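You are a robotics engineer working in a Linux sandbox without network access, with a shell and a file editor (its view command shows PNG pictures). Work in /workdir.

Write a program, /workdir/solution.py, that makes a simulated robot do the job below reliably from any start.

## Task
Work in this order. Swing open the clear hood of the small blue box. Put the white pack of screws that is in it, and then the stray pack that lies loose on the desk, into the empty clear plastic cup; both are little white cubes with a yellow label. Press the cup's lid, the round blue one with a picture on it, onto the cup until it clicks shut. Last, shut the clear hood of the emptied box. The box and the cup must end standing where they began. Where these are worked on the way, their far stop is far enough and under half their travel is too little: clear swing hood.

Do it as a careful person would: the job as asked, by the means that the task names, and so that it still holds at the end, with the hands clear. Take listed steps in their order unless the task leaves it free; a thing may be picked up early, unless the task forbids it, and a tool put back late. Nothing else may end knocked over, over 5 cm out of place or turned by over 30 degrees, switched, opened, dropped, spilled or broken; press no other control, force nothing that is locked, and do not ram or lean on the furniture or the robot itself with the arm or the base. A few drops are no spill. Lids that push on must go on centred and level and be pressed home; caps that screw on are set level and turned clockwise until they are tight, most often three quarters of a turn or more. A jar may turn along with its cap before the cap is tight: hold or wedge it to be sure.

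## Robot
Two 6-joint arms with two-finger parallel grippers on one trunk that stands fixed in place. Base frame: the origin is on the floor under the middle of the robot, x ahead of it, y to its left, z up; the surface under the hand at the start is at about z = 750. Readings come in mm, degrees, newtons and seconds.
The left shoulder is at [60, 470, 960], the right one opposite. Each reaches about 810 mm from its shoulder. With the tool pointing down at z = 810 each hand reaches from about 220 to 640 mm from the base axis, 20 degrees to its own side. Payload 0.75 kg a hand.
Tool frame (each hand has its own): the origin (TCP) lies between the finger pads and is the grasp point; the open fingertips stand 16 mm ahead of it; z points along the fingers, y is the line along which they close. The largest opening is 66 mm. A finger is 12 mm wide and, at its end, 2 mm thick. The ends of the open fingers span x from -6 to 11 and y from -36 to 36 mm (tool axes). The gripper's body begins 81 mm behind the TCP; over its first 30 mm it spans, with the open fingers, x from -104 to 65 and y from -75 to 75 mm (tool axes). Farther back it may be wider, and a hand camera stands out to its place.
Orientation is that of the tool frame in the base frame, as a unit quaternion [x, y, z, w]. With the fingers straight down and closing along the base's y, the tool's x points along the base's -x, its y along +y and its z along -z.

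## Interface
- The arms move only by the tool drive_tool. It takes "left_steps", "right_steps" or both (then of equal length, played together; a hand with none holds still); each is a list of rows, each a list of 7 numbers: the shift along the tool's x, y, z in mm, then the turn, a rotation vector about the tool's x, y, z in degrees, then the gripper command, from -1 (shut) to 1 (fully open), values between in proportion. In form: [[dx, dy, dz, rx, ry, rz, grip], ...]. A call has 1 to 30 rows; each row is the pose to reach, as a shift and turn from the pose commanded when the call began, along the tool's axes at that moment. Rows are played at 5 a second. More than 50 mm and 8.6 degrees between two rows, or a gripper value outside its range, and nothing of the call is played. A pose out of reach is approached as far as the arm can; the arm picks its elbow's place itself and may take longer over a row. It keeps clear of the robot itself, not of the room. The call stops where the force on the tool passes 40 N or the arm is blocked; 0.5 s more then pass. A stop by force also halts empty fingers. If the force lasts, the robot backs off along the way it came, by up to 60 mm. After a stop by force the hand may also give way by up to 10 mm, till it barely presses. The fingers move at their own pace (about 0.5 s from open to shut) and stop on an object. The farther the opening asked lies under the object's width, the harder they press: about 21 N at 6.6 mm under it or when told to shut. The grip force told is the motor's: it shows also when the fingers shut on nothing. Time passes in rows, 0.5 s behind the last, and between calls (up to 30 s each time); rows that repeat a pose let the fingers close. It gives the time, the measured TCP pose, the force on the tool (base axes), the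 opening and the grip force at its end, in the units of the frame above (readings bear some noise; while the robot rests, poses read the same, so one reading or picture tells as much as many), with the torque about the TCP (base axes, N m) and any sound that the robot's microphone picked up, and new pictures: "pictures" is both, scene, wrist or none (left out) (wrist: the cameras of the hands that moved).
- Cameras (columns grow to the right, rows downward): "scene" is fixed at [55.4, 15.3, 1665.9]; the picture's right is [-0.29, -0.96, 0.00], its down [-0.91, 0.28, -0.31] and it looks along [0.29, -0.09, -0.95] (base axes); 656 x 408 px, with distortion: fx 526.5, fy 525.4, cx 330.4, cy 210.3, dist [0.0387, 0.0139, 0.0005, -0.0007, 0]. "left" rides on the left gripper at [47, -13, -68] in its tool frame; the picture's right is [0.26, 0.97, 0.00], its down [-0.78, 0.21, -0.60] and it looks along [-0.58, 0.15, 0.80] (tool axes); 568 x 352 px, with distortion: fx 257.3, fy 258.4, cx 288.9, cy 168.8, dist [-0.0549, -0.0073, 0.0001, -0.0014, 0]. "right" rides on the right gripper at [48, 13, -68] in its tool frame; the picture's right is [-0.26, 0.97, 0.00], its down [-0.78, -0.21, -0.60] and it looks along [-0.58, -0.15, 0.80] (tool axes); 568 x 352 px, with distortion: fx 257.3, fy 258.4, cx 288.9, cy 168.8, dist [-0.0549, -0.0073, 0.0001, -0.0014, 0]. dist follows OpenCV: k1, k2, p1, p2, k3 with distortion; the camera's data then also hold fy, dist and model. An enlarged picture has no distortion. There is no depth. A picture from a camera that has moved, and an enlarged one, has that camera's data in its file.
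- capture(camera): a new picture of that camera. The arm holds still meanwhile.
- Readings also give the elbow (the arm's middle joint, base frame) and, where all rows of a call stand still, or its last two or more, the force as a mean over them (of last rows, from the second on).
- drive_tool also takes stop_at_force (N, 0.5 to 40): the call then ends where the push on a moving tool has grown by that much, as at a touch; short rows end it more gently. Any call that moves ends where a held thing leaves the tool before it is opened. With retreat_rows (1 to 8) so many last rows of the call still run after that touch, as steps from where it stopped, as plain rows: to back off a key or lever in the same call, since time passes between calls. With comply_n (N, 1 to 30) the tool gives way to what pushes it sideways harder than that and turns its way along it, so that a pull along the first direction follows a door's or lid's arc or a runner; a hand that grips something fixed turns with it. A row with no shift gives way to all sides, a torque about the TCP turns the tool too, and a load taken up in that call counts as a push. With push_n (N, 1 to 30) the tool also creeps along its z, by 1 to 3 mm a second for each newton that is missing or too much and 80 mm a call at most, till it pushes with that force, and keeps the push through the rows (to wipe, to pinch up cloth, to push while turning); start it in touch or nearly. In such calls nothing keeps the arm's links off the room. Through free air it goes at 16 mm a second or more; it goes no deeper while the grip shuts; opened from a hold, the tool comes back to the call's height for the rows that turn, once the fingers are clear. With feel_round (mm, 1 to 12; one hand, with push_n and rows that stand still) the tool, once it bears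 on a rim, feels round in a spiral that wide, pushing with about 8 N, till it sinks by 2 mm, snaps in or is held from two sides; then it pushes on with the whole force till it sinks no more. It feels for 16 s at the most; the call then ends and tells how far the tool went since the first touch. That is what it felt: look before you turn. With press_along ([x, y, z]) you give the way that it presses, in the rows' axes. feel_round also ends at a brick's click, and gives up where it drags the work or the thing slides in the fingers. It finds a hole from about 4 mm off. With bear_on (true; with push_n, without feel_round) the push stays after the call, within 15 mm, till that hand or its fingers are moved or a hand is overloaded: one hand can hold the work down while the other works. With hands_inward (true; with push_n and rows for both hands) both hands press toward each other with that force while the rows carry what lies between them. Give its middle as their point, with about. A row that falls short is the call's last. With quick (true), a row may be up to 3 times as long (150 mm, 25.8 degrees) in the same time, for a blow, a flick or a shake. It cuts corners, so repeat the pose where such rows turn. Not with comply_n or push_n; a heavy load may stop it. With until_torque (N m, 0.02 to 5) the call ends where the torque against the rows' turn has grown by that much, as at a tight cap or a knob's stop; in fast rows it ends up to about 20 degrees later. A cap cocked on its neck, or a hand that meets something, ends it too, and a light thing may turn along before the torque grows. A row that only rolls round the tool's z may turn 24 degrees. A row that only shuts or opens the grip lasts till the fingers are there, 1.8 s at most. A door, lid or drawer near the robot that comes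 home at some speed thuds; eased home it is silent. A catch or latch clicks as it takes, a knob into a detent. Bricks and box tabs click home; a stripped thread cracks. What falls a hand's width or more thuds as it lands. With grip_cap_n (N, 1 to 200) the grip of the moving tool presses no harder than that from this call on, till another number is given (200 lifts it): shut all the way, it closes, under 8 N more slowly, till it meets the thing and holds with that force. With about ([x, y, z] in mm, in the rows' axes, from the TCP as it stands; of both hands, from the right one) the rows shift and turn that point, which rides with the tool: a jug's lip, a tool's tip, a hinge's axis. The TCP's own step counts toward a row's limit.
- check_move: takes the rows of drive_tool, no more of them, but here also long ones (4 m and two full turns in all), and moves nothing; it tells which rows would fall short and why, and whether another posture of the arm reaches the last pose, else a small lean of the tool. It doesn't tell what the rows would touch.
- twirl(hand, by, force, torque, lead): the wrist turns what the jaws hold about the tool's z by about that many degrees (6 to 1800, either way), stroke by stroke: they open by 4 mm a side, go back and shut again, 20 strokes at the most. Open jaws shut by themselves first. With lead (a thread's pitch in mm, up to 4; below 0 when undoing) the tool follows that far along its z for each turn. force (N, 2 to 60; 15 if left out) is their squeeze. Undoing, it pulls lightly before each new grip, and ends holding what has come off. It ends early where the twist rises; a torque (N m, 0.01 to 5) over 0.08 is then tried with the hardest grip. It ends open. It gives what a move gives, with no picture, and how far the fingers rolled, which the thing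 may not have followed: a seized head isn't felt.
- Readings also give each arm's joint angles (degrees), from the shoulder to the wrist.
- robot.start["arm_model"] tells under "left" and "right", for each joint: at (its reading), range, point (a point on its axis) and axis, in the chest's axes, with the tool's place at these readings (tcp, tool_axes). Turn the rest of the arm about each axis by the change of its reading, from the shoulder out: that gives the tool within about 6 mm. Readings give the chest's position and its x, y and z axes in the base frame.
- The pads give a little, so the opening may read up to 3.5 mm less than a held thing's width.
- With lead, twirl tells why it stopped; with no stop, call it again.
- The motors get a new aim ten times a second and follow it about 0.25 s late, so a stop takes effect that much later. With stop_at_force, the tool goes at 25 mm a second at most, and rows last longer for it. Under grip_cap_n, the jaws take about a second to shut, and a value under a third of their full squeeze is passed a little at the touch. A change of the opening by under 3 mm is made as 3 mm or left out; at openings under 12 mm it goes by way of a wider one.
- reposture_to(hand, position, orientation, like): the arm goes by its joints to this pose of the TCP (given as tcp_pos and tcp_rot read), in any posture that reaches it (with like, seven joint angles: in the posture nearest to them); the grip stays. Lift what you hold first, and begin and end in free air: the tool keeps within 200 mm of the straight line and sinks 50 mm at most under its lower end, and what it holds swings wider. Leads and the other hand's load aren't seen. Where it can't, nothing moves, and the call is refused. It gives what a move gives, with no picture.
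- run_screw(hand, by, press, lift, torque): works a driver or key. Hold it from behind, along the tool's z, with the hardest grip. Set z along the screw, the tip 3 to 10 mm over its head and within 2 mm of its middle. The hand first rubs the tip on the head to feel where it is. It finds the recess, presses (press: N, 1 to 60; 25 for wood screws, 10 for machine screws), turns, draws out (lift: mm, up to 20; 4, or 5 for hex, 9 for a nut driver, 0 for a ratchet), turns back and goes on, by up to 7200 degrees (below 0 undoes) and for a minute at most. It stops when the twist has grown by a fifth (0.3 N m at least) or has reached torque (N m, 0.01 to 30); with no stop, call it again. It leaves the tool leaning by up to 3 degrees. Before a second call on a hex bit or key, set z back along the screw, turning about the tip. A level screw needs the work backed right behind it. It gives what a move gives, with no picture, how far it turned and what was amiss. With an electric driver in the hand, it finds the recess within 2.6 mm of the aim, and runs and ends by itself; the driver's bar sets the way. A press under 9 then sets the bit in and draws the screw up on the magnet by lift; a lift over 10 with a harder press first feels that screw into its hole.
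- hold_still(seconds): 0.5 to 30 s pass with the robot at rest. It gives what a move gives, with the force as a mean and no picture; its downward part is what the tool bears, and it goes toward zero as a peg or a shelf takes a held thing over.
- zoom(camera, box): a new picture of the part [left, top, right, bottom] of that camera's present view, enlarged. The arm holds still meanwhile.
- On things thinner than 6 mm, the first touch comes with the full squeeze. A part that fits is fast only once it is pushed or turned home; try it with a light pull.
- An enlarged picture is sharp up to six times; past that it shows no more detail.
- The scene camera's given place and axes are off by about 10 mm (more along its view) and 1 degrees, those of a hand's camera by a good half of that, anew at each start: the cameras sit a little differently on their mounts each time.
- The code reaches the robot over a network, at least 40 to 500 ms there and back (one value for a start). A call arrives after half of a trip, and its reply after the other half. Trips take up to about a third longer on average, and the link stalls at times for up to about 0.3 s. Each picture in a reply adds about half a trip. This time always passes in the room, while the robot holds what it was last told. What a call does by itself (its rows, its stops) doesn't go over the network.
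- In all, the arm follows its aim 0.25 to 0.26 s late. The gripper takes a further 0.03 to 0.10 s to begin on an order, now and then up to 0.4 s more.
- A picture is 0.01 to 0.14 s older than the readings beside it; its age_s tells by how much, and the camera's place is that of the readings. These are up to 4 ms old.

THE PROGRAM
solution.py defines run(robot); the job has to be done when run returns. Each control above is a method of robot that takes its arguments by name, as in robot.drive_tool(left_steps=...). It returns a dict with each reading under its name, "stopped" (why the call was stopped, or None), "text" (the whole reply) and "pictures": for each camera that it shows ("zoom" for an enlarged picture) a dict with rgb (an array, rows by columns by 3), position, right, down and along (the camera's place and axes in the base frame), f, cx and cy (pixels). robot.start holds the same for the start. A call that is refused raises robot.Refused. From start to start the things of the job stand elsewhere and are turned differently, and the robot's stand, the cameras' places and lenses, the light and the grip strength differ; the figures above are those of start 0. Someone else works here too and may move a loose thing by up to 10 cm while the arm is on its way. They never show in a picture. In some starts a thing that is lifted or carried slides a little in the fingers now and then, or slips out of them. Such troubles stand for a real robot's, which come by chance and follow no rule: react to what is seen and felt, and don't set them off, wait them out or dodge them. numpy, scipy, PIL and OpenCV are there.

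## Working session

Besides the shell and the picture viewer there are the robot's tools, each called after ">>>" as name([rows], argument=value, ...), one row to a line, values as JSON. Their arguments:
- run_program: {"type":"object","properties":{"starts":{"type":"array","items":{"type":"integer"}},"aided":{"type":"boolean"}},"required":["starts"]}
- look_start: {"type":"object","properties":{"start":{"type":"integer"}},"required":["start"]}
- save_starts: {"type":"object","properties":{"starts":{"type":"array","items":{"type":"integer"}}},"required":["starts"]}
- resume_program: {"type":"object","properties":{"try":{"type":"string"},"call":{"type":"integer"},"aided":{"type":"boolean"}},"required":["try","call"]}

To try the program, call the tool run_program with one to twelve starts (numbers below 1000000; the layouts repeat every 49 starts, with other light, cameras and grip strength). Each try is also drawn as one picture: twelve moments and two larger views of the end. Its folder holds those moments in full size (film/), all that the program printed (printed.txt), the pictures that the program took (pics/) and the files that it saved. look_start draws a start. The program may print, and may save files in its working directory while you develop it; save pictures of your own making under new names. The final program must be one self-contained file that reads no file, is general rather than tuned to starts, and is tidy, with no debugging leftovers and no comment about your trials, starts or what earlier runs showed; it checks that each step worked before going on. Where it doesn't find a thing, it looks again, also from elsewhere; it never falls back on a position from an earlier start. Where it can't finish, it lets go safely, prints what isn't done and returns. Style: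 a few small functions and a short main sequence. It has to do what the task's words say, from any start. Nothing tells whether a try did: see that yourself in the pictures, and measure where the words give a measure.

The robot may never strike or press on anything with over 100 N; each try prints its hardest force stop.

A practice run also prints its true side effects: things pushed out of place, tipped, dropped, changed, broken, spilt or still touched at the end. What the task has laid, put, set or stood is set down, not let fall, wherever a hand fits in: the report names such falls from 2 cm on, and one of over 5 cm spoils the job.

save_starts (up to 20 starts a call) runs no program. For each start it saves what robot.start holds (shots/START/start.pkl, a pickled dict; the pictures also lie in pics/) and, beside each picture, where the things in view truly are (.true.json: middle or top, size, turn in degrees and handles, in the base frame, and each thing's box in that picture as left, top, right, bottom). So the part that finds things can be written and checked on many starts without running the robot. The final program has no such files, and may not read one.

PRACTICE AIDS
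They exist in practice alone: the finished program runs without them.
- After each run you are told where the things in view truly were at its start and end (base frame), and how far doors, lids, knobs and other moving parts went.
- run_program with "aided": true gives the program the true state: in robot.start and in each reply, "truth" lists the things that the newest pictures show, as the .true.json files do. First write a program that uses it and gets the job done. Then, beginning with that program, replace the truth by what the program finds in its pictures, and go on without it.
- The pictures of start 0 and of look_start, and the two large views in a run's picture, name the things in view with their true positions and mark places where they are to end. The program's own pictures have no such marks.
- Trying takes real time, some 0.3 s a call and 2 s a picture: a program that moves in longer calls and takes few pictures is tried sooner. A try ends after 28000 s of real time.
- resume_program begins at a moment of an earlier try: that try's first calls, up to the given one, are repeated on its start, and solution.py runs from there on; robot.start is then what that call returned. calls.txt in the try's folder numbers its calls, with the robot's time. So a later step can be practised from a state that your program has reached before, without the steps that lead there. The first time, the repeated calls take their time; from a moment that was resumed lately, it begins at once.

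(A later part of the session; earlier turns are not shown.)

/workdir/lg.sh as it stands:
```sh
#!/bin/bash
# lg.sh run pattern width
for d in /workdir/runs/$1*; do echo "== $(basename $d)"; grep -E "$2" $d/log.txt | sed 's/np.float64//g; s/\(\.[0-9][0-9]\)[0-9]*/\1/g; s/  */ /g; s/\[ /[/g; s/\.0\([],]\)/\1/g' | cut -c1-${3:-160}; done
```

```bash
cd /workdir; ./lg.sh 014 "twist|roll|ANGLE|SOUND|STOP"
```

```text
== 014_start21
[21] ANGLE [2.] -0.0
[23] twist near [-4.9 -0.2 4.1] -0.0 [-11.4 15.9 5. ] 66.1 [('hood', -0, [522, 25, 788])]
[24] twist press [4.7 -4.8 1. ] -1.3 [-8.2 9.7 13.8] 66.1 [('hood', -0, [530, 21, 788])]
[25] twist 38 [6.2 -4.6 0.8] -1.9 [-9.4 13.4 11.6] 66.1 [('hood', 3.6, [531, 20, 788])]
[26] twist 33 [6.4 -3.8 0.6] -1.9 [-10.4 16.4 10.7] 66.1 [('hood', 7.8, [532, 20, 788])]
[27] twist 29 [7. -3. 0.4] -2.0 [-10.4 14.7 10.9] 66.1 [('hood', 12.2, [531, 20, 788])]
[28] twist 24 [7.1 -2.5 0.2] -2.0 [-12.8 17.8 8.2] 66.1 [('hood', 16.7, [531, 20, 788])]
[29] twist 20 [7.8 -1.6 -0.4] -1.7 [-16. 20.6 8.8] 66.1 [('hood', 21.4, [531, 20, 788])]
[30] twist off [-10.1 -0.5 23.6] 0.2 [20.7 -25. -5. ] 66.1 [('hood', 26.4, [522, 22, 788])]
[32] ANGLE [25.9] 26.4
[35] roll 21 [-1.2 1.8 -4.9] [-9.2 10.5 3. ] [('hood', 41.5, [520, 24, 788])]
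== 014_start23
[21] ANGLE [2.7] -0.0
[23] twist near [-2.9 -0.7 4.1] 0.3 [-8. 10.9 5.3] 66.0 [('hood', -0, [472, 75, 788])]
[24] twist press [3.9 -3.5 -1.2] -1.2 [-8. 10.1 16.5] 66.0 [('hood', -0, [476, 72, 788])]
[25] twist 38 [5.8 -6.6 -0.9] -2.0 [-6.9 6.4 15.8] 66.0 [('hood', 0.3, [479, 71, 788])]
[26] twist 33 [3.6 -7.4 0.5] -2.0 [-7.9 10.2 13.6] 66.0 [('hood', 0.2, [479, 70, 788])]
[27] twist 29 [4.8 -5.9 -0.8] -1.7 [-7.8 9.6 11. ] 66.0 [('hood', 0.1, [476, 71, 788])]
[28] twist 24 [4.6 -5.6 -1.2] -1.8 [-6.4 9.1 9.9] 66.0 [('hood', 0.1, [476, 71, 788])]
[29] twist 20 [4.7 -5.4 -1.3] -1.8 [-7. 7.3 10.4] 66.0 [('hood', 0.1, [476, 71, 788])]
[30] twist off [-11.8 0.9 24.2] 0.3 [10.1 -12.2 -7.3] 66.0 [('hood', -0, [469, 77, 788])]
[32] ANGLE [-0.7] -0.0
[34] twist near [-4.1 0.5 5.6] 0.2 [-8.2 9.6 5.7] 66.0 [('hood', -0, [469, 77, 788])]
[35] twist press [6.6 -6.6 -1.8] -2.1 [-9.8 10.5 22.1] 66.0 [('hood', -0, [476, 70, 788])]
[36] twist 38 [8.3 -7.8 -1.8] -2.3 [-7.5 8. 20.4] 66.0 [('hood', 3.5, [478, 69, 788])]
[37] twist 33 [7.8 -8.2 -1.4] -2.6 [-5.2 8.2 15.8] 66.0 [('hood', 7.4, [478, 69, 788])]
[38] twist 29 [7.9 -8.6 -0.9] -2.6 [-5.5 7. 14.7] 66.0 [('hood', 11.8, [478, 69, 788])]
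[39] twist 24 [7.5 -9. -0.5] -2.6 [-5.7 6.8 14.4] 66.0 [('hood', 16.3, [478, 69, 788])]
[40] twist 20 [7.3 -9.1 0.1] -2.6 [-7.2 6.7 15.1] 66.0 [('hood', 20.7, [478, 70, 788])]
[41] twist off [-11.4 1.2 27.2] 0.2 [12.4 -15.4 -5.6] 66.0 [('hood', 21.9, [467, 80, 788])]
[43] ANGLE [20.5] 21.9
[46] roll 21 [-0.5 1.1 -4.1] [-13. 15.3 2.2] [('hood', 36.7, [467, 80, 788])]
[47] roll 36 [-2.4 0.6 -4. ] [-12.3 15.2 2. ] [('hood', 50.3, [466, 79, 788])]
[48] roll 51 [-3.7 -0.8 -3.6] [-8.3 8. 4.3] [('hood', 60.7, [465, 79, 788])]
[54] ANGLE [57.3] 60.7
[57] roll 12 [-0.3 -0.3 -2.8] [-12.9 14.2 2.3] [('hood', 67.8, [465, 80, 788])]
[58] roll 19 [-1.3 -0.6 -2.8] [-12.9 14.8 3. ] [('hood', 72, [465, 80, 788])]
[59] roll 25 [-2.2 -1.2 -1.8] [-13.6 13.9 3.1] [('hood', 72, [465, 79, 788])]
[65] ANGLE [68.4] 72.0
[68] roll -22 [4.7 -1.6 1.8] [14.3 -15.2 -2.3] [('hood', 64.6, [465, 79, 788])]
[69] roll -36 [6.2 -1.9 5.2] [13. -13.9 -0.6] [('hood', 55, [465, 79, 788])]
[70] roll -50 [5.9 -2.8 6.2] [9.5 -12.5 -1.3] [('hood', 34.9, [471, 78, 788])]
[74] ANGLE [27.7] 31.5
[77] roll -18 [4.3 -0.9 0. ] [14. -14.7 -0.5] [('hood', 27.1, [471, 78, 788])]
[78] roll -29 [3.5 -3.5 1.8] [13. -15.9 -0.1] [('hood', 16.3, [471, 76, 788])]
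[79] roll -40 [3.8 -3.5 3.7] [10.5 -15.2 0.6] [('hood', 6.3, [472, 76, 788])]
[83] ANGLE [2.8] 5.6
[85] twist near [-1.7 0.1 5.9] 0.1 [-12.3 12.8 3.8] 65.5 [('hood', 5.6, [472, 76, 788])]
[86] twist press [2.8 -2.7 -1.6] -1.1 [-3.4 2.2 15.5] 66.0 [('hood', 5.6, [478, 74, 788])]
[87] twist 24 [3.5 -3.9 -0.9] -1.1 [10.6 -11.4 4. ] 66.0 [('hood', 3.9, [479, 72, 788])]
[88] SOUND heard: click
[88] twist 27 [4.3 -4.4 -1.4] -1.4 [8. -8.9 10.8] 66.0 [('hood', -0, [480, 72, 788])]
[89] twist 31 [3.8 -4.7 -1.3] -1.0 [5.1 -8.5 17.1] 66.0 [('hood', -0, [479, 71, 789])]
[90] twist 34 [4.3 -6.3 0. ] -1.4 [4.5 -6.1 18.5] 66.0 [('hood', -0, [480, 69, 790])]
[91] twist 38 [4. -7.4 1.5] -1.6 [2. -6.4 18.9] 66.0 [('hood', -0, [480, 68, 792])]
[92] twist off [-20.5 0.3 26.1] -0.3 [10.7 -13.8 -7.6] 65.5 [('hood', -0, [480, 73, 788])]
[94] ANGLE [-0.5] -0.0
```

```bash
cd /workdir; ls; cat build.sh; wc -l src/*
```

```text
__pycache__
build.sh
dv.py
ff.py
ff2.py
fm.npy
kin.py
lg.sh
lib0.py
mont.py
pics
runs
shots
solution.py
src
start0
t1.py
t2.py
t3.py
t4.py
t5.py
t6.py
tab.py
util.py
v
x1.py
x2.py
x3.py
x4.py
#!/bin/bash
cd /workdir; cat src/a_arm.py src/b_see.py src/c_things.py src/d_hand.py src/e_job.py $1 src/x_util.py src/dev.py > solution.py; python -m pyflakes solution.py 2>/dev/null; python -m py_compile solution.py
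  184 src/a_arm.py
  151 src/b_see.py
   76 src/c_things.py
   95 src/d_hand.py
   35 src/dev.py
  314 src/e_job.py
  106 src/old_b_see.py
   24 src/x_util.py
  985 total
```

```bash
cd /workdir; cat src/a_arm.py src/b_see.py
```

```text
from collections import namedtuple
from copy import copy
from itertools import product

import cv2
import numpy as np
from scipy.ndimage import gaussian_filter
from scipy.optimize import least_squares
from scipy.spatial.transform import Rotation

DESK = 750.0
CRUISE = DESK + 180         # height of the TCP on its way over the things
UP = np.array([0.0, 0.0, 1.0])
TIP = np.array([3.2, 0.0, 16.0])    # between the fingertips, in the tool's axes
OPEN = 66.0
JOINTS = [0, 1, 3, 4, 5, 6]
# Degrees by which each joint trails its command, going up and going down.
FRICTION = {1: np.array([.12, .6, .45, .15, .15, .15]), -1: -np.array([.12, 1.35, .45, .15, .25, .15])}


class Trouble(Exception):
    """A step could not be done."""


def vec(*values):
    return np.array(values, float)


def unit(v):
    return v / np.linalg.norm(v, axis=-1, keepdims=True)


def apart(a, b):
    """Distance seen from above."""
    return np.linalg.norm(np.asarray(a)[..., :2] - np.asarray(b)[..., :2], axis=-1)


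def at_height(point, z):
    return vec(point[0], point[1], z)


def heading(direction):
    return np.degrees(np.arctan2(direction[1], direction[0]))


def turn(rotvec):
    return cv2.Rodrigues(np.radians(vec(*rotvec)))[0]


def turn_of(matrix):
    return Rotation.from_matrix(matrix).as_rotvec(degrees=True)


def attitude(yaw, pitch=0.0):
    """Tool axes with the camera looking toward yaw and the fingers down, then leant that way by pitch."""
    return turn([0, 0, yaw]) @ turn([0, -pitch, 0]) @ np.diag([-1.0, 1, -1])


# ---------------------------------------------------------------- arms

class Arm:
    """Moves one soft arm, leading each joint by its friction.

    bare is the tool's orientation as the motors read it; rot is the true one, off by skew.
    """

    def __init__(self, robot, side):
        self.robot, self.side = robot, side
        self.model = robot.start["arm_model"][side]
        self.chest = vec(*robot.start["chest position"])
        self.shoulder = self.chest + self.model["point"][1]
        self.wrist = np.array(self.model["tool_axes"]) @ (vec(*self.model["point"][5]) - self.model["tcp"])
        self.lead, self.skew, self.opening = dict(FRICTION), np.eye(3), OPEN
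        self.read(robot.start)
        self.aim = (self.pos, self.bare)

    @property
    def rot(self):
        return self.bare @ self.skew

    def read(self, reply):
        self.reply = reply
        self.pos = vec(*reply[self.side + "_tcp_pos"])
        self.bare = Rotation.from_quat(reply[self.side + "_tcp_rot"]).as_matrix()
        self.joints = vec(*reply[self.side + "_joint angles"])[JOINTS]
        self.width = reply[self.side + "_width"]

    def forward(self, joints):
        """Tool pose and Jacobian (mm and degrees per degree) at these joint angles."""
        rot, shift, axes, points = np.eye(3), self.chest, [], []
        for j, angle in zip(JOINTS, joints):
            axis, point = unit(vec(*self.model["axis"][j])), vec(*self.model["point"][j])
            axes.append(rot @ axis)
            points.append(rot @ point + shift)
            step = turn(axis * (angle - self.model["at"][j]))
            shift, rot = shift + rot @ (point - step @ point), rot @ step
        pos = rot @ self.model["tcp"] + shift
        jacobian = np.c_[np.radians(np.cross(axes, pos - points)), axes].T
        return pos, rot @ np.transpose(self.model["tool_axes"]), jacobian

    def inverse(self, pos, bare, joints):
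        """Joint angles for a pose, the Jacobian there, and by how much they miss it."""
        for _ in range(40):
            now, axes, jacobian = self.forward(joints)
            miss = np.r_[pos - now, turn_of(bare @ axes.T)]
            if np.linalg.norm(miss) < 0.02:
                break
            step = np.linalg.solve(jacobian.T @ jacobian + 1e-3 * np.eye(6), jacobian.T @ miss)
            joints = np.clip(joints + step / max(1, np.abs(step).max() / 15),
                             *np.array(self.model["range"])[JOINTS].T)
        return joints, jacobian, np.linalg.norm(miss)

    def reaches(self, pos, rot):
        """Is the pose within reach, with the elbow and the wrist well bent?"""
        bare = rot @ self.skew.T
        if np.linalg.norm(pos + bare @ self.wrist - self.shoulder) > 592:
            return False
        joints, _, miss = self.inverse(pos, bare, vec(*self.model["at"])[JOINTS])
        return miss < 0.5 and 20 < joints[4] < 118 and abs(joints[5]) < 162

    def bearing(self, point):
        return heading(point - self.shoulder)

    def send(self, poses, **options):
        """Command these poses, with one more wherever two lie too far apart for a row."""
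        steps = []
        for (before, axes), (pos, bare) in zip([self.aim] + poses, poses):
            twist = turn_of(bare @ axes.T)
            if np.linalg.norm(pos - before) > 48 or np.linalg.norm(twist) > 8.3:
                steps.append(((before + pos) / 2, turn(twist / 2) @ axes))
            steps.append((pos, bare))
        for first in range(0, len(steps), 30):
            part, (pos, bare) = steps[first:first + 30], self.aim
            rows = [[*(bare.T @ (p - pos)), *turn_of(bare.T @ r), self.opening / 33 - 1] for p, r in part]
            self.read(self.robot.drive_tool(**{self.side + "_steps": np.array(rows).tolist()}, **options))
            self.aim = part[-1]
            if self.reply["stopped"] or "out of reach" in self.reply["text"]:
                self.aim = (self.pos, self.bare)
                raise Trouble(f"the {self.side} arm was stopped: {self.reply['stopped'] or 'out of reach'}")

    def lag(self):
        """How far each joint trails its command."""
        miss = np.r_[self.aim[0] - self.pos, turn_of(self.aim[1] @ self.bare.T)]
        return np.linalg.lstsq(self.forward(self.joints)[2], miss, rcond=1e-3)[0]

    def follow(self, poses, free=True, **options):
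        """Pass through the poses; in free air, learn the joints' friction from how they end."""
        joints = mark = self.inverse(self.pos, self.bare, self.joints)[0]
        lead, run, commands = np.clip(self.lag(), -2.5, 2.5), np.zeros(6), []
        for pos, rot in poses:
            joints, jacobian, _ = self.inverse(pos, rot @ self.skew.T, joints)
            change = np.where(np.abs(joints - mark) > 0.06, joints - mark, 0)
            for way in (1, -1):
                lead = np.where(change * way > 0, self.lead[way], lead)
            run, mark = np.where(run * change < 0, change, run + change), mark + change
            extra = jacobian @ lead
            commands.append((pos + extra[:3], turn(extra[3:]) @ rot @ self.skew.T))
        self.send(commands + commands[-1:], **options)
        if free:
            for way in (1, -1):
                lag = np.clip(self.lag(), FRICTION[way] - 0.6, FRICTION[way] + 0.6)
                self.lead[way] = np.where(run * way > 0, 0.4 * self.lead[way] + 0.6 * lag, self.lead[way])

    def line(self, pos, rot, step):
        """Poses from here to there, slowing toward the end."""
        shift, twist = pos - self.pos, turn_of(rot @ self.rot.T)
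        count = int(1.3 * max(np.linalg.norm(shift) / step, np.linalg.norm(twist) / 5)) + 1
        parts = 1 - np.linspace(1, 0, count + 1)[1:] ** 1.3
        return [(self.pos + shift * s, turn(twist * s) @ self.rot) for s in parts]

    def move(self, pos, rot=None, step=20, within=np.inf, **options):
        """Go straight to a pose, and correct till the reading is within so many mm of it."""
        rot = self.rot if rot is None else rot
        for _ in range(4):
            self.follow(self.line(pos, rot, step), **options)
            log(self.side, 'move', pos, 'err', self.pos - pos, turn_of(self.rot @ rot.T), 'F', vec(*self.reply[self.side + '_contact_force']), 'w', self.width) #DBG
            if np.linalg.norm(self.pos - pos) < within:
                break

    def grip(self, opening, force=200):
        self.opening = opening
        self.send([self.aim] * (4 if force == 200 else 9), grip_cap_n=force)
        log(self.side, 'grip', opening, force, '->', self.width, self.reply[self.side + '_gripper_force']) #DBG
        return self.width


# ---------------------------------------------------------------- pictures

# Short straight pieces (n, 2, 3) of a thing's outline that show in a channel of the picture. They are
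# "signed" if the channel is higher on their inner side; a change by "faint" counts as half an edge.
Edges = namedtuple("Edges", "pieces channel signed faint weight")
Sight = namedtuple("Sight", "kind pos rot extra match")


class View:
    """A picture without distortion, in log brightness, with its camera's place and axes."""

    def __init__(self, picture):
        self.place = vec(*picture["position"])
        self.axes = np.array([picture[name] for name in ("right", "down", "along")], float)
        self.focal = vec(picture["f"], picture.get("fy", picture["f"]))
        self.centre = vec(picture["cx"], picture["cy"])
        rgb = np.ascontiguousarray(picture["rgb"])
        if picture.get("dist") is not None:
            lens = np.r_[np.c_[np.diag(self.focal), self.centre], [[0, 0, 1]]]
            rgb = cv2.undistort(rgb, lens, vec(*picture["dist"]))
        self.size = vec(*rgb.shape[1::-1])
        self.light = light = np.log(cv2.GaussianBlur(rgb.astype(np.float32), (0, 0), 0.8) + 20)
        self.channels = {"grey": light.mean(2), "blue": light[..., 2] - light[..., :2].mean(2),
                         "red": light[..., 0]}

    def moved(self, pos, rot):
        """The same picture with its camera carried along by a turn and a shift."""
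        view = copy(self)
        view.place, view.axes = pos + rot @ self.place, self.axes @ rot.T
        return view

    def pixel(self, points):
        local = (points - self.place) @ self.axes.T
        return local[..., :2] / np.maximum(local[..., 2:], 1) * self.focal + self.centre

    def scale(self, point):
        """Pixels per mm at a point."""
        return self.focal[0] / max((point - self.place) @ self.axes[2], 1)

    def window(self, point, radius):
        """The part of the picture around a point, for zoom."""
        half = np.minimum(radius * self.scale(point), self.size / 2)
        middle = np.clip(self.pixel(point), half, self.size - half)
        return [int(v) for v in np.r_[middle - half, middle + half]]

    def sample(self, channel, pixels):
        return cv2.remap(self.channels[channel], pixels.astype(np.float32), None, cv2.INTER_LINEAR,
                         borderValue=np.nan)


def outline(corners, count):
    """A line through the corners in short pieces; counterclockwise, its inner side is the enclosed one."""
    corners = np.array(corners, float)
    run = np.r_[0, np.cumsum(np.linalg.norm(np.diff(corners, axis=0), axis=1))]
    marks = np.linspace(0, run[-1], count + 1)
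    points = np.stack([np.interp(marks, run, c) for c in corners.T], -1)
    return np.stack([points[:-1], points[1:]], 1)


def circle(radius, z):
    angles = np.linspace(0, 2 * np.pi, 61)
    points = np.c_[radius * np.cos(angles), radius * np.sin(angles), z + 0 * angles]
    return np.stack([points[:-1], points[1:]], 1)


def rectangle(x, y, z, corner):
    """The straight sides of a rounded rectangle with these half sizes."""
    half = np.r_[outline([[corner - x, -y, z], [x - corner, -y, z]], 14),
                 outline([[x, corner - y, z], [x, y - corner, z]], 14)]
    return np.r_[half, half * [-1, -1, 1]]


def alignment(slope, edges):
    """Slopes (complex) as marks up to 1 long; those of unsigned edges point to twice their angle."""
    power = 1 if edges.signed else 2
    slope = np.where(np.isfinite(slope), slope, 0)
    return slope ** power / (np.abs(slope) ** power + edges.faint ** power)


def scan(view, shape, around, radius, yaws, avoid):
    """The best few poses of a shape that lies level near a point, found in a straightened top view."""
    cell = max(0.5, 1 / view.scale(around))
    size = max(apart(edges.pieces, [0, 0]).max() for edges in shape) + 2
    marks = np.arange(-radius - size, radius + size, cell)
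    plane = np.stack([*np.meshgrid(marks, marks), np.zeros((len(marks),) * 2)], -1) + around
    pixels, maps = view.pixel(plane), np.zeros((len(yaws), *plane.shape[:2]), np.float32)
    for edges in shape:
        down, right = np.gradient(view.sample(edges.channel, pixels))
        field = alignment(2 * (right + 1j * down), edges)
        for total, yaw in zip(maps, yaws):
            ends = edges.pieces @ turn([0, 0, yaw]).T
            normal = unit(ends[:, 1] - ends[:, 0]) @ [1j, -1, 0]
            kernel = np.zeros((2 * int(size / cell) + 1,) * 2, complex)
            spots = np.rint(ends.mean(1)[:, 1::-1] / cell).astype(int) + len(kernel) // 2
            np.add.at(kernel, tuple(spots.T), normal ** (2 - edges.signed) * edges.weight / len(ends))
            total += sum(cv2.filter2D(part(field), -1, part(kernel), borderType=0) for part in (np.real, np.imag))
    maps = gaussian_filter(maps, (0, 0.8 / cell, 0.8 / cell))
    maps[:, apart(plane, around) > radius] = -1
    for other in avoid:
        maps[:, apart(plane, other.pos) < other.kind.radius] = -1
    poses = []
    for _ in range(3):
        yaw, row, column = np.unravel_index(maps.argmax(), maps.shape)
        poses.append((plane[row, column], turn([0, 0, yaws[yaw]])))
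        maps[:, apart(plane, plane[row, column]) < 6] = -1
    return poses


def snap(view, model, pos, rot, spread, reach, extra=()):
    """Pull a model's outline onto the edges within reach (pixels) of it.

    model(eye, *extra) lists its Edges as seen from a place in its own axes. spread says how sure
    the given values are: x, y, z, the three turns and the extra ones.
    """
    spread, eye = vec(*spread), (view.place - pos) @ rot

    def state(x):
        x = x * spread
        return pos + x[:3], turn(x[3:6]) @ rot, extra + x[6:]

    def drawn(x):
        p, r, more = state(x)
        return view.pixel(np.concatenate([edges.pieces for edges in model(eye, *more)]) @ r.T + p)

    shape, x = model(eye, *extra), np.zeros(len(spread))
    cuts = np.cumsum([len(edges.pieces) for edges in shape])[:-1]
    for width in np.geomspace(reach, 1.2, 9):
        ends = drawn(x)
        middle, along = ends.mean(1), unit(ends[:, 1] - ends[:, 0] + 1e-9)
        normal, steps = along[:, ::-1] * [1, -1], np.linspace(-2, 2, 25) * width
        probes = middle[:, None] + steps[:, None] * normal[:, None]
        pull, trust, match = [], [], 0
        for edges, at, n, a in zip(shape, *(np.split(v, cuts) for v in (probes, normal, along))):
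            across, lengthwise = (view.sample(edges.channel, at + d[:, None])
                                  - view.sample(edges.channel, at - d[:, None]) for d in (n, a))
            mark = np.maximum(alignment(across + 1j * lengthwise, edges).real, 0)
            near = np.exp(-0.5 * (steps / width) ** 2)
            share = np.nan_to_num(mark * across ** 2) * near
            pull.append(share @ steps / (share.sum(1) + 1e-9))
            trust.append((mark * near).max(1) * edges.weight * 100 / len(at))
            match += edges.weight * np.mean(alignment(across + 1j * lengthwise, edges).real @ near) / near.sum()
        pull, trust = np.concatenate(pull), np.concatenate(trust)
        slopes = np.array([((drawn(x + d) - ends).mean(1) * normal).sum(1) for d in 0.01 * np.eye(len(x))]) * 100
        step = 0 * x
        for _ in range(4):
            weighted = slopes * trust / (width ** 2 + 4 * (pull - step @ slopes) ** 2)
            step = np.linalg.solve(weighted @ slopes.T + np.eye(len(x)), weighted @ pull - x)
        x = x + step
    return Sight(None, *state(x), match)
```

```bash
cd /workdir; cat src/c_things.py src/d_hand.py
```

```text
# ---------------------------------------------------------------- what the things look like

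HINGE = 30.0                # the hood's axis above the tray's rim
HOOD_TRAVEL = 72.0
# The shut hood's arch from its lip to its back edge, (x, z) from the axis.
ARCH = np.array([(-35.9, -26.2), (-36.4, -10), (-35.9, 0), (-34.8, 10), (-32.3, 20.2), (-27.7, 29.3), (-20.5, 35.3),
                 (-12.3, 38.9), (-5, 39.4), (3, 38.4), (12.3, 35.3), (20.5, 31.3), (28.7, 25.2), (34.8, 17.2),
                 (36.9, 10), (35.9, 2), (30.7, -4.5)])


def facing(pieces, inner, eye):
    """The pieces, run so that a point lies on their inner side as seen from the eye."""
    side = (np.cross(pieces[:, 1] - pieces[:, 0], inner - pieces[:, 0]) * (eye - pieces[:, 0])).sum(1)
    return np.where(side[:, None, None] > 0, pieces, pieces[:, ::-1])


def finger_model(eye):
    """The dark open fingers, in the tool's axes."""
    sides = ([[15.3, 48.9, -18], [8.5, 35.2, 15]], [[7.5, 33, 16], [-1, 33, 16]], [[-2, 33.1, 15], [-13.5, 36.1, -18]])
    pieces = [facing(outline(np.multiply(side, [1, way, 1]), count), vec(3, 34.5 * way, 5), eye)[:, ::-1]
              for way in (1, -1) for side, count in zip(sides, (14, 8, 14))]
    return [Edges(np.concatenate(pieces), "grey", True, 0.1, 1)]


def pack_model(eye):
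    return [Edges(rectangle(12.85, 12.85, 0, 3), "grey", True, 0.06, 1)]


def cup_model(eye):
    return [Edges(circle(27.2, 0), "grey", False, 0.015, 0.65), Edges(circle(18.8, -88), "grey", False, 0.015, 0.35)]


def lid_model(eye):
    return [Edges(circle(19.25, 0), "red", True, 0.04, 0.3), Edges(circle(23.15, 0), "red", True, 0.04, 0.3),
            Edges(circle(31.45, -2), "blue", True, 0.04, 0.4)]


def box_model(eye, angle=0.0):
    """The blue tray and hinge pins, and the clear hood swung open by an angle."""
    hinge, side = HINGE * UP, 5.5 * unit(np.cross([0, 1, 0], eye - HINGE * UP))
    pins = [facing(outline([[0, 32 * way, HINGE], [0, 38 * way, HINGE]], 5) + side * k, hinge, eye)
            for way in (1, -1) for k in (1, -1)]
    arches = [outline(np.insert(ARCH, 1, y, 1), 36) for y in (-38.5, 38.5)]
    ends = [outline([[x, -36, z], [x, 36, z]], 16) for x, z in ARCH[[0, -1]]]
    ends += [outline([[-35, y, -25.6], [-14, y, -12.3]], 8) for y in (-38, 38)]
    arches, ends = (np.concatenate(part) @ turn([0, angle, 0]).T + hinge for part in (arches, ends))
    return [Edges(rectangle(39.4, 36.8, 0, 6) + [7, 0, 0], "blue", True, 0.04, 0.45),
            Edges(np.concatenate(pins), "blue", True, 0.04, 0.15),
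            Edges(arches, "grey", False, 0.02, 0.2), Edges(ends, "grey", False, 0.02, 0.2)]


# level: the height of a model's origin; top: of the thing; yaws and extras: what is tried first;
# least: the match that counts as seen; lean: how well a sight tells the upright, in degrees.
Kind = namedtuple("Kind", "name model level top radius yaws extras least lean")
PACK = Kind("pack", pack_model, DESK + 21.5, DESK + 22, 18, range(-45, 45, 10), [()], 0.6, 20)
BOXED = PACK._replace(level=PACK.level + 4)
CUP = Kind("cup", cup_model, DESK + 89.5, DESK + 90, 28, [0], [()], 0.3, 1.0)
LID = Kind("lid", lid_model, DESK + 116, DESK + 116, 32, [0], [()], 0.5, 0.4)
SEALED = LID._replace(name="shut cup", level=DESK + 93, top=DESK + 93)
BOX = Kind("box", box_model, DESK + 8, DESK + 82, 55, range(-24, 25, 6), [(a,) for a in (0, 18, 36, 54, 72)], 0.35, 1.0)


def recognise(view, kind, near, radius, avoid=(), lean=3.0):
    """The best sight of a thing near a point; its match tells whether it is there at all."""
    near, reach = at_height(near, kind.level), np.clip(2.5 * view.scale(near), 3, 14)
    flat = [edges for edges in kind.model(500 * UP) if np.abs(edges.pieces[..., 2]).max() < 5]

    def best(starts):
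        sights = [snap(view, kind.model, pos, rot, [5, 5, 1.5, lean, lean, 6] + [12] * len(extra), reach, extra)
                  for pos, rot, extra in starts]
        return max(sights, key=lambda sight: sight.match)._replace(kind=kind)

    sight = best((pos, rot, kind.extras[0]) for pos, rot in scan(view, flat, near, radius, kind.yaws, avoid))
    return best((sight.pos, sight.rot, extra) for extra in kind.extras)


# ---------------------------------------------------------------- hands

def hull(opening):
    """Points on the outside of a hand, in the tool's axes."""
    fingers = [(x, way * y, 16 - back) for back in range(0, 65, 8) for way in (1, -1)
               for x in (8.2 + 0.21 * back, -1.7 - 0.35 * back) for y in (opening / 2, opening / 2 + 1.5 + 0.41 * back)]
    camera = product((38, 55), range(-36, 37, 12), [-65])
    body = product(np.linspace(-104, 65, 12), np.linspace(-75, 75, 11), (-81, -130))
    wrist = product((-45, 0, 45), (-45, 0, 45), range(-150, -251, -25))
    return np.array([*fingers, *camera, *body, *wrist])


def clearance(points, things):
    """How far these points keep from the things, each taken as a column on the desk."""
    return min([np.maximum(apart(points, thing.pos) - thing.kind.radius, points[..., 2] - thing.kind.top).min()
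                for thing in things], default=np.inf)


class Hand(Arm):
    """An arm with its camera, which it sets right by the sight of its own fingers."""

    def __init__(self, robot, side):
        self.pictures, self.mount, self.earlier = [], None, None
        super().__init__(robot, side)
        self.camera = self.in_tool(View(robot.start["pictures"][side]))

    def read(self, reply):
        super().read(reply)
        picture = (reply.get("pictures") or {}).get(self.side)
        if picture and self.width > OPEN - 1:
            self.pictures.append(picture)
            self.mount, self.pictured = None, (self.pos, self.bare)

    def in_tool(self, view, pose=None):
        pos, bare = pose or (self.pos, self.bare)
        return view.moved(-bare.T @ pos, bare.T)

    def in_room(self, view):
        """A view given in the tool's axes, from where the camera truly is."""
        if self.mount is None:
            blend = np.mean([picture["rgb"] for picture in self.pictures], 0)
            fingers = self.in_tool(View({**self.pictures[-1], "rgb": blend}), self.pictured)
            self.mount = max((snap(fingers, finger_model, vec(*shift), np.eye(3), [6, 6, 6, .4, .4, .4], 12)
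                              for shift in product((-9, 0, 9), (-9, 0, 9), (-7, 7))), key=lambda sight: sight.match)
            log(self.side, 'mount', len(self.pictures), self.mount.pos, self.mount.match) #DBG
        return view.moved(-self.mount.rot.T @ self.mount.pos, self.mount.rot.T).moved(self.pos, self.rot)

    def look(self, point, radius):
        box = self.in_room(self.camera).window(point, radius)
        return self.in_room(self.in_tool(View(self.robot.zoom(camera=self.side, box=box)["pictures"]["zoom"])))

    def straighten(self, sight):
        """Learn the hand's skew from a sight: things stand upright, and stay put while the hand moves."""
        offset, axes = (sight.pos - self.pos) @ self.rot, self.rot.T @ sight.rot
        kind, pos, bare, then = self.earlier or (None, self.pos, self.bare, offset)
        same = kind is sight.kind and apart(pos + bare @ self.skew @ then, sight.pos) < 4 + np.linalg.norm(pos - self.pos) / 7

        def misfit(twist):
            skew = self.skew @ turn(twist)
            drift = self.pos + self.bare @ skew @ offset - pos - bare @ skew @ then
            return np.r_[np.degrees((self.bare @ skew @ axes)[:2, 2]) / sight.kind.lean, same * drift / 1.2, twist / 3]

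        self.skew = self.skew @ turn(least_squares(misfit, np.zeros(3), diff_step=1e-3).x)
        self.earlier = sight.kind, self.pos, self.bare, offset
        return sight._replace(pos=self.pos + self.rot @ offset, rot=turn([0, 0, heading(self.rot @ axes[:, 0])]))

    def sight(self, thing, radius=20, avoid=()):
        """Where a thing is now, if it is near where it was."""
        sight = recognise(self.look(thing.pos, thing.kind.radius + radius), thing.kind, thing.pos, radius, avoid)
        log(self.side, 'sight', sight.kind.name, sight.pos, turn_of(sight.rot), sight.extra, sight.match) #DBG
        if sight.match < thing.kind.least:
            raise Trouble(f"the {thing.kind.name} is not where it was")
        sight = self.straighten(sight)
        log('   ->', sight.pos, 'skew', turn_of(self.skew), TRUTH(self.robot, sight)) #DBG
        return sight

    def travel(self, pos, rot):
        """Go up, across and down to a pose."""
        if self.pos[2] < CRUISE - 10 and apart(self.pos, pos) > 40:
            self.move(at_height(self.pos, CRUISE))
        watch = {"pictures": "wrist"} if len(self.pictures) < 7 else {}
        if abs(self.pos[1] - pos[1]) > 200:
            corner = vec(min(self.pos[0], pos[0], 300), max(self.pos[1], pos[1], key=abs), CRUISE + 50)
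            self.move(vec(corner[0], min(self.pos[1], pos[1], key=abs), corner[2]), attitude(self.bearing(pos) / 2), 35, **watch)
        if pos[2] < CRUISE - 10 and apart(self.pos, pos) > 40:
            self.move(at_height(pos, CRUISE), rot, 30, **watch)
        self.move(pos, rot, 30, **watch)

    def park(self):
        """Take the hand aside, out of the scene camera's and the other arm's way."""
        place = self.shoulder + (vec(200, -30, 80) if self.side == "left" else vec(240, -130, 80))
        if np.linalg.norm(self.pos - place) > 20:
            self.travel(place, attitude(self.bearing(place)))
```

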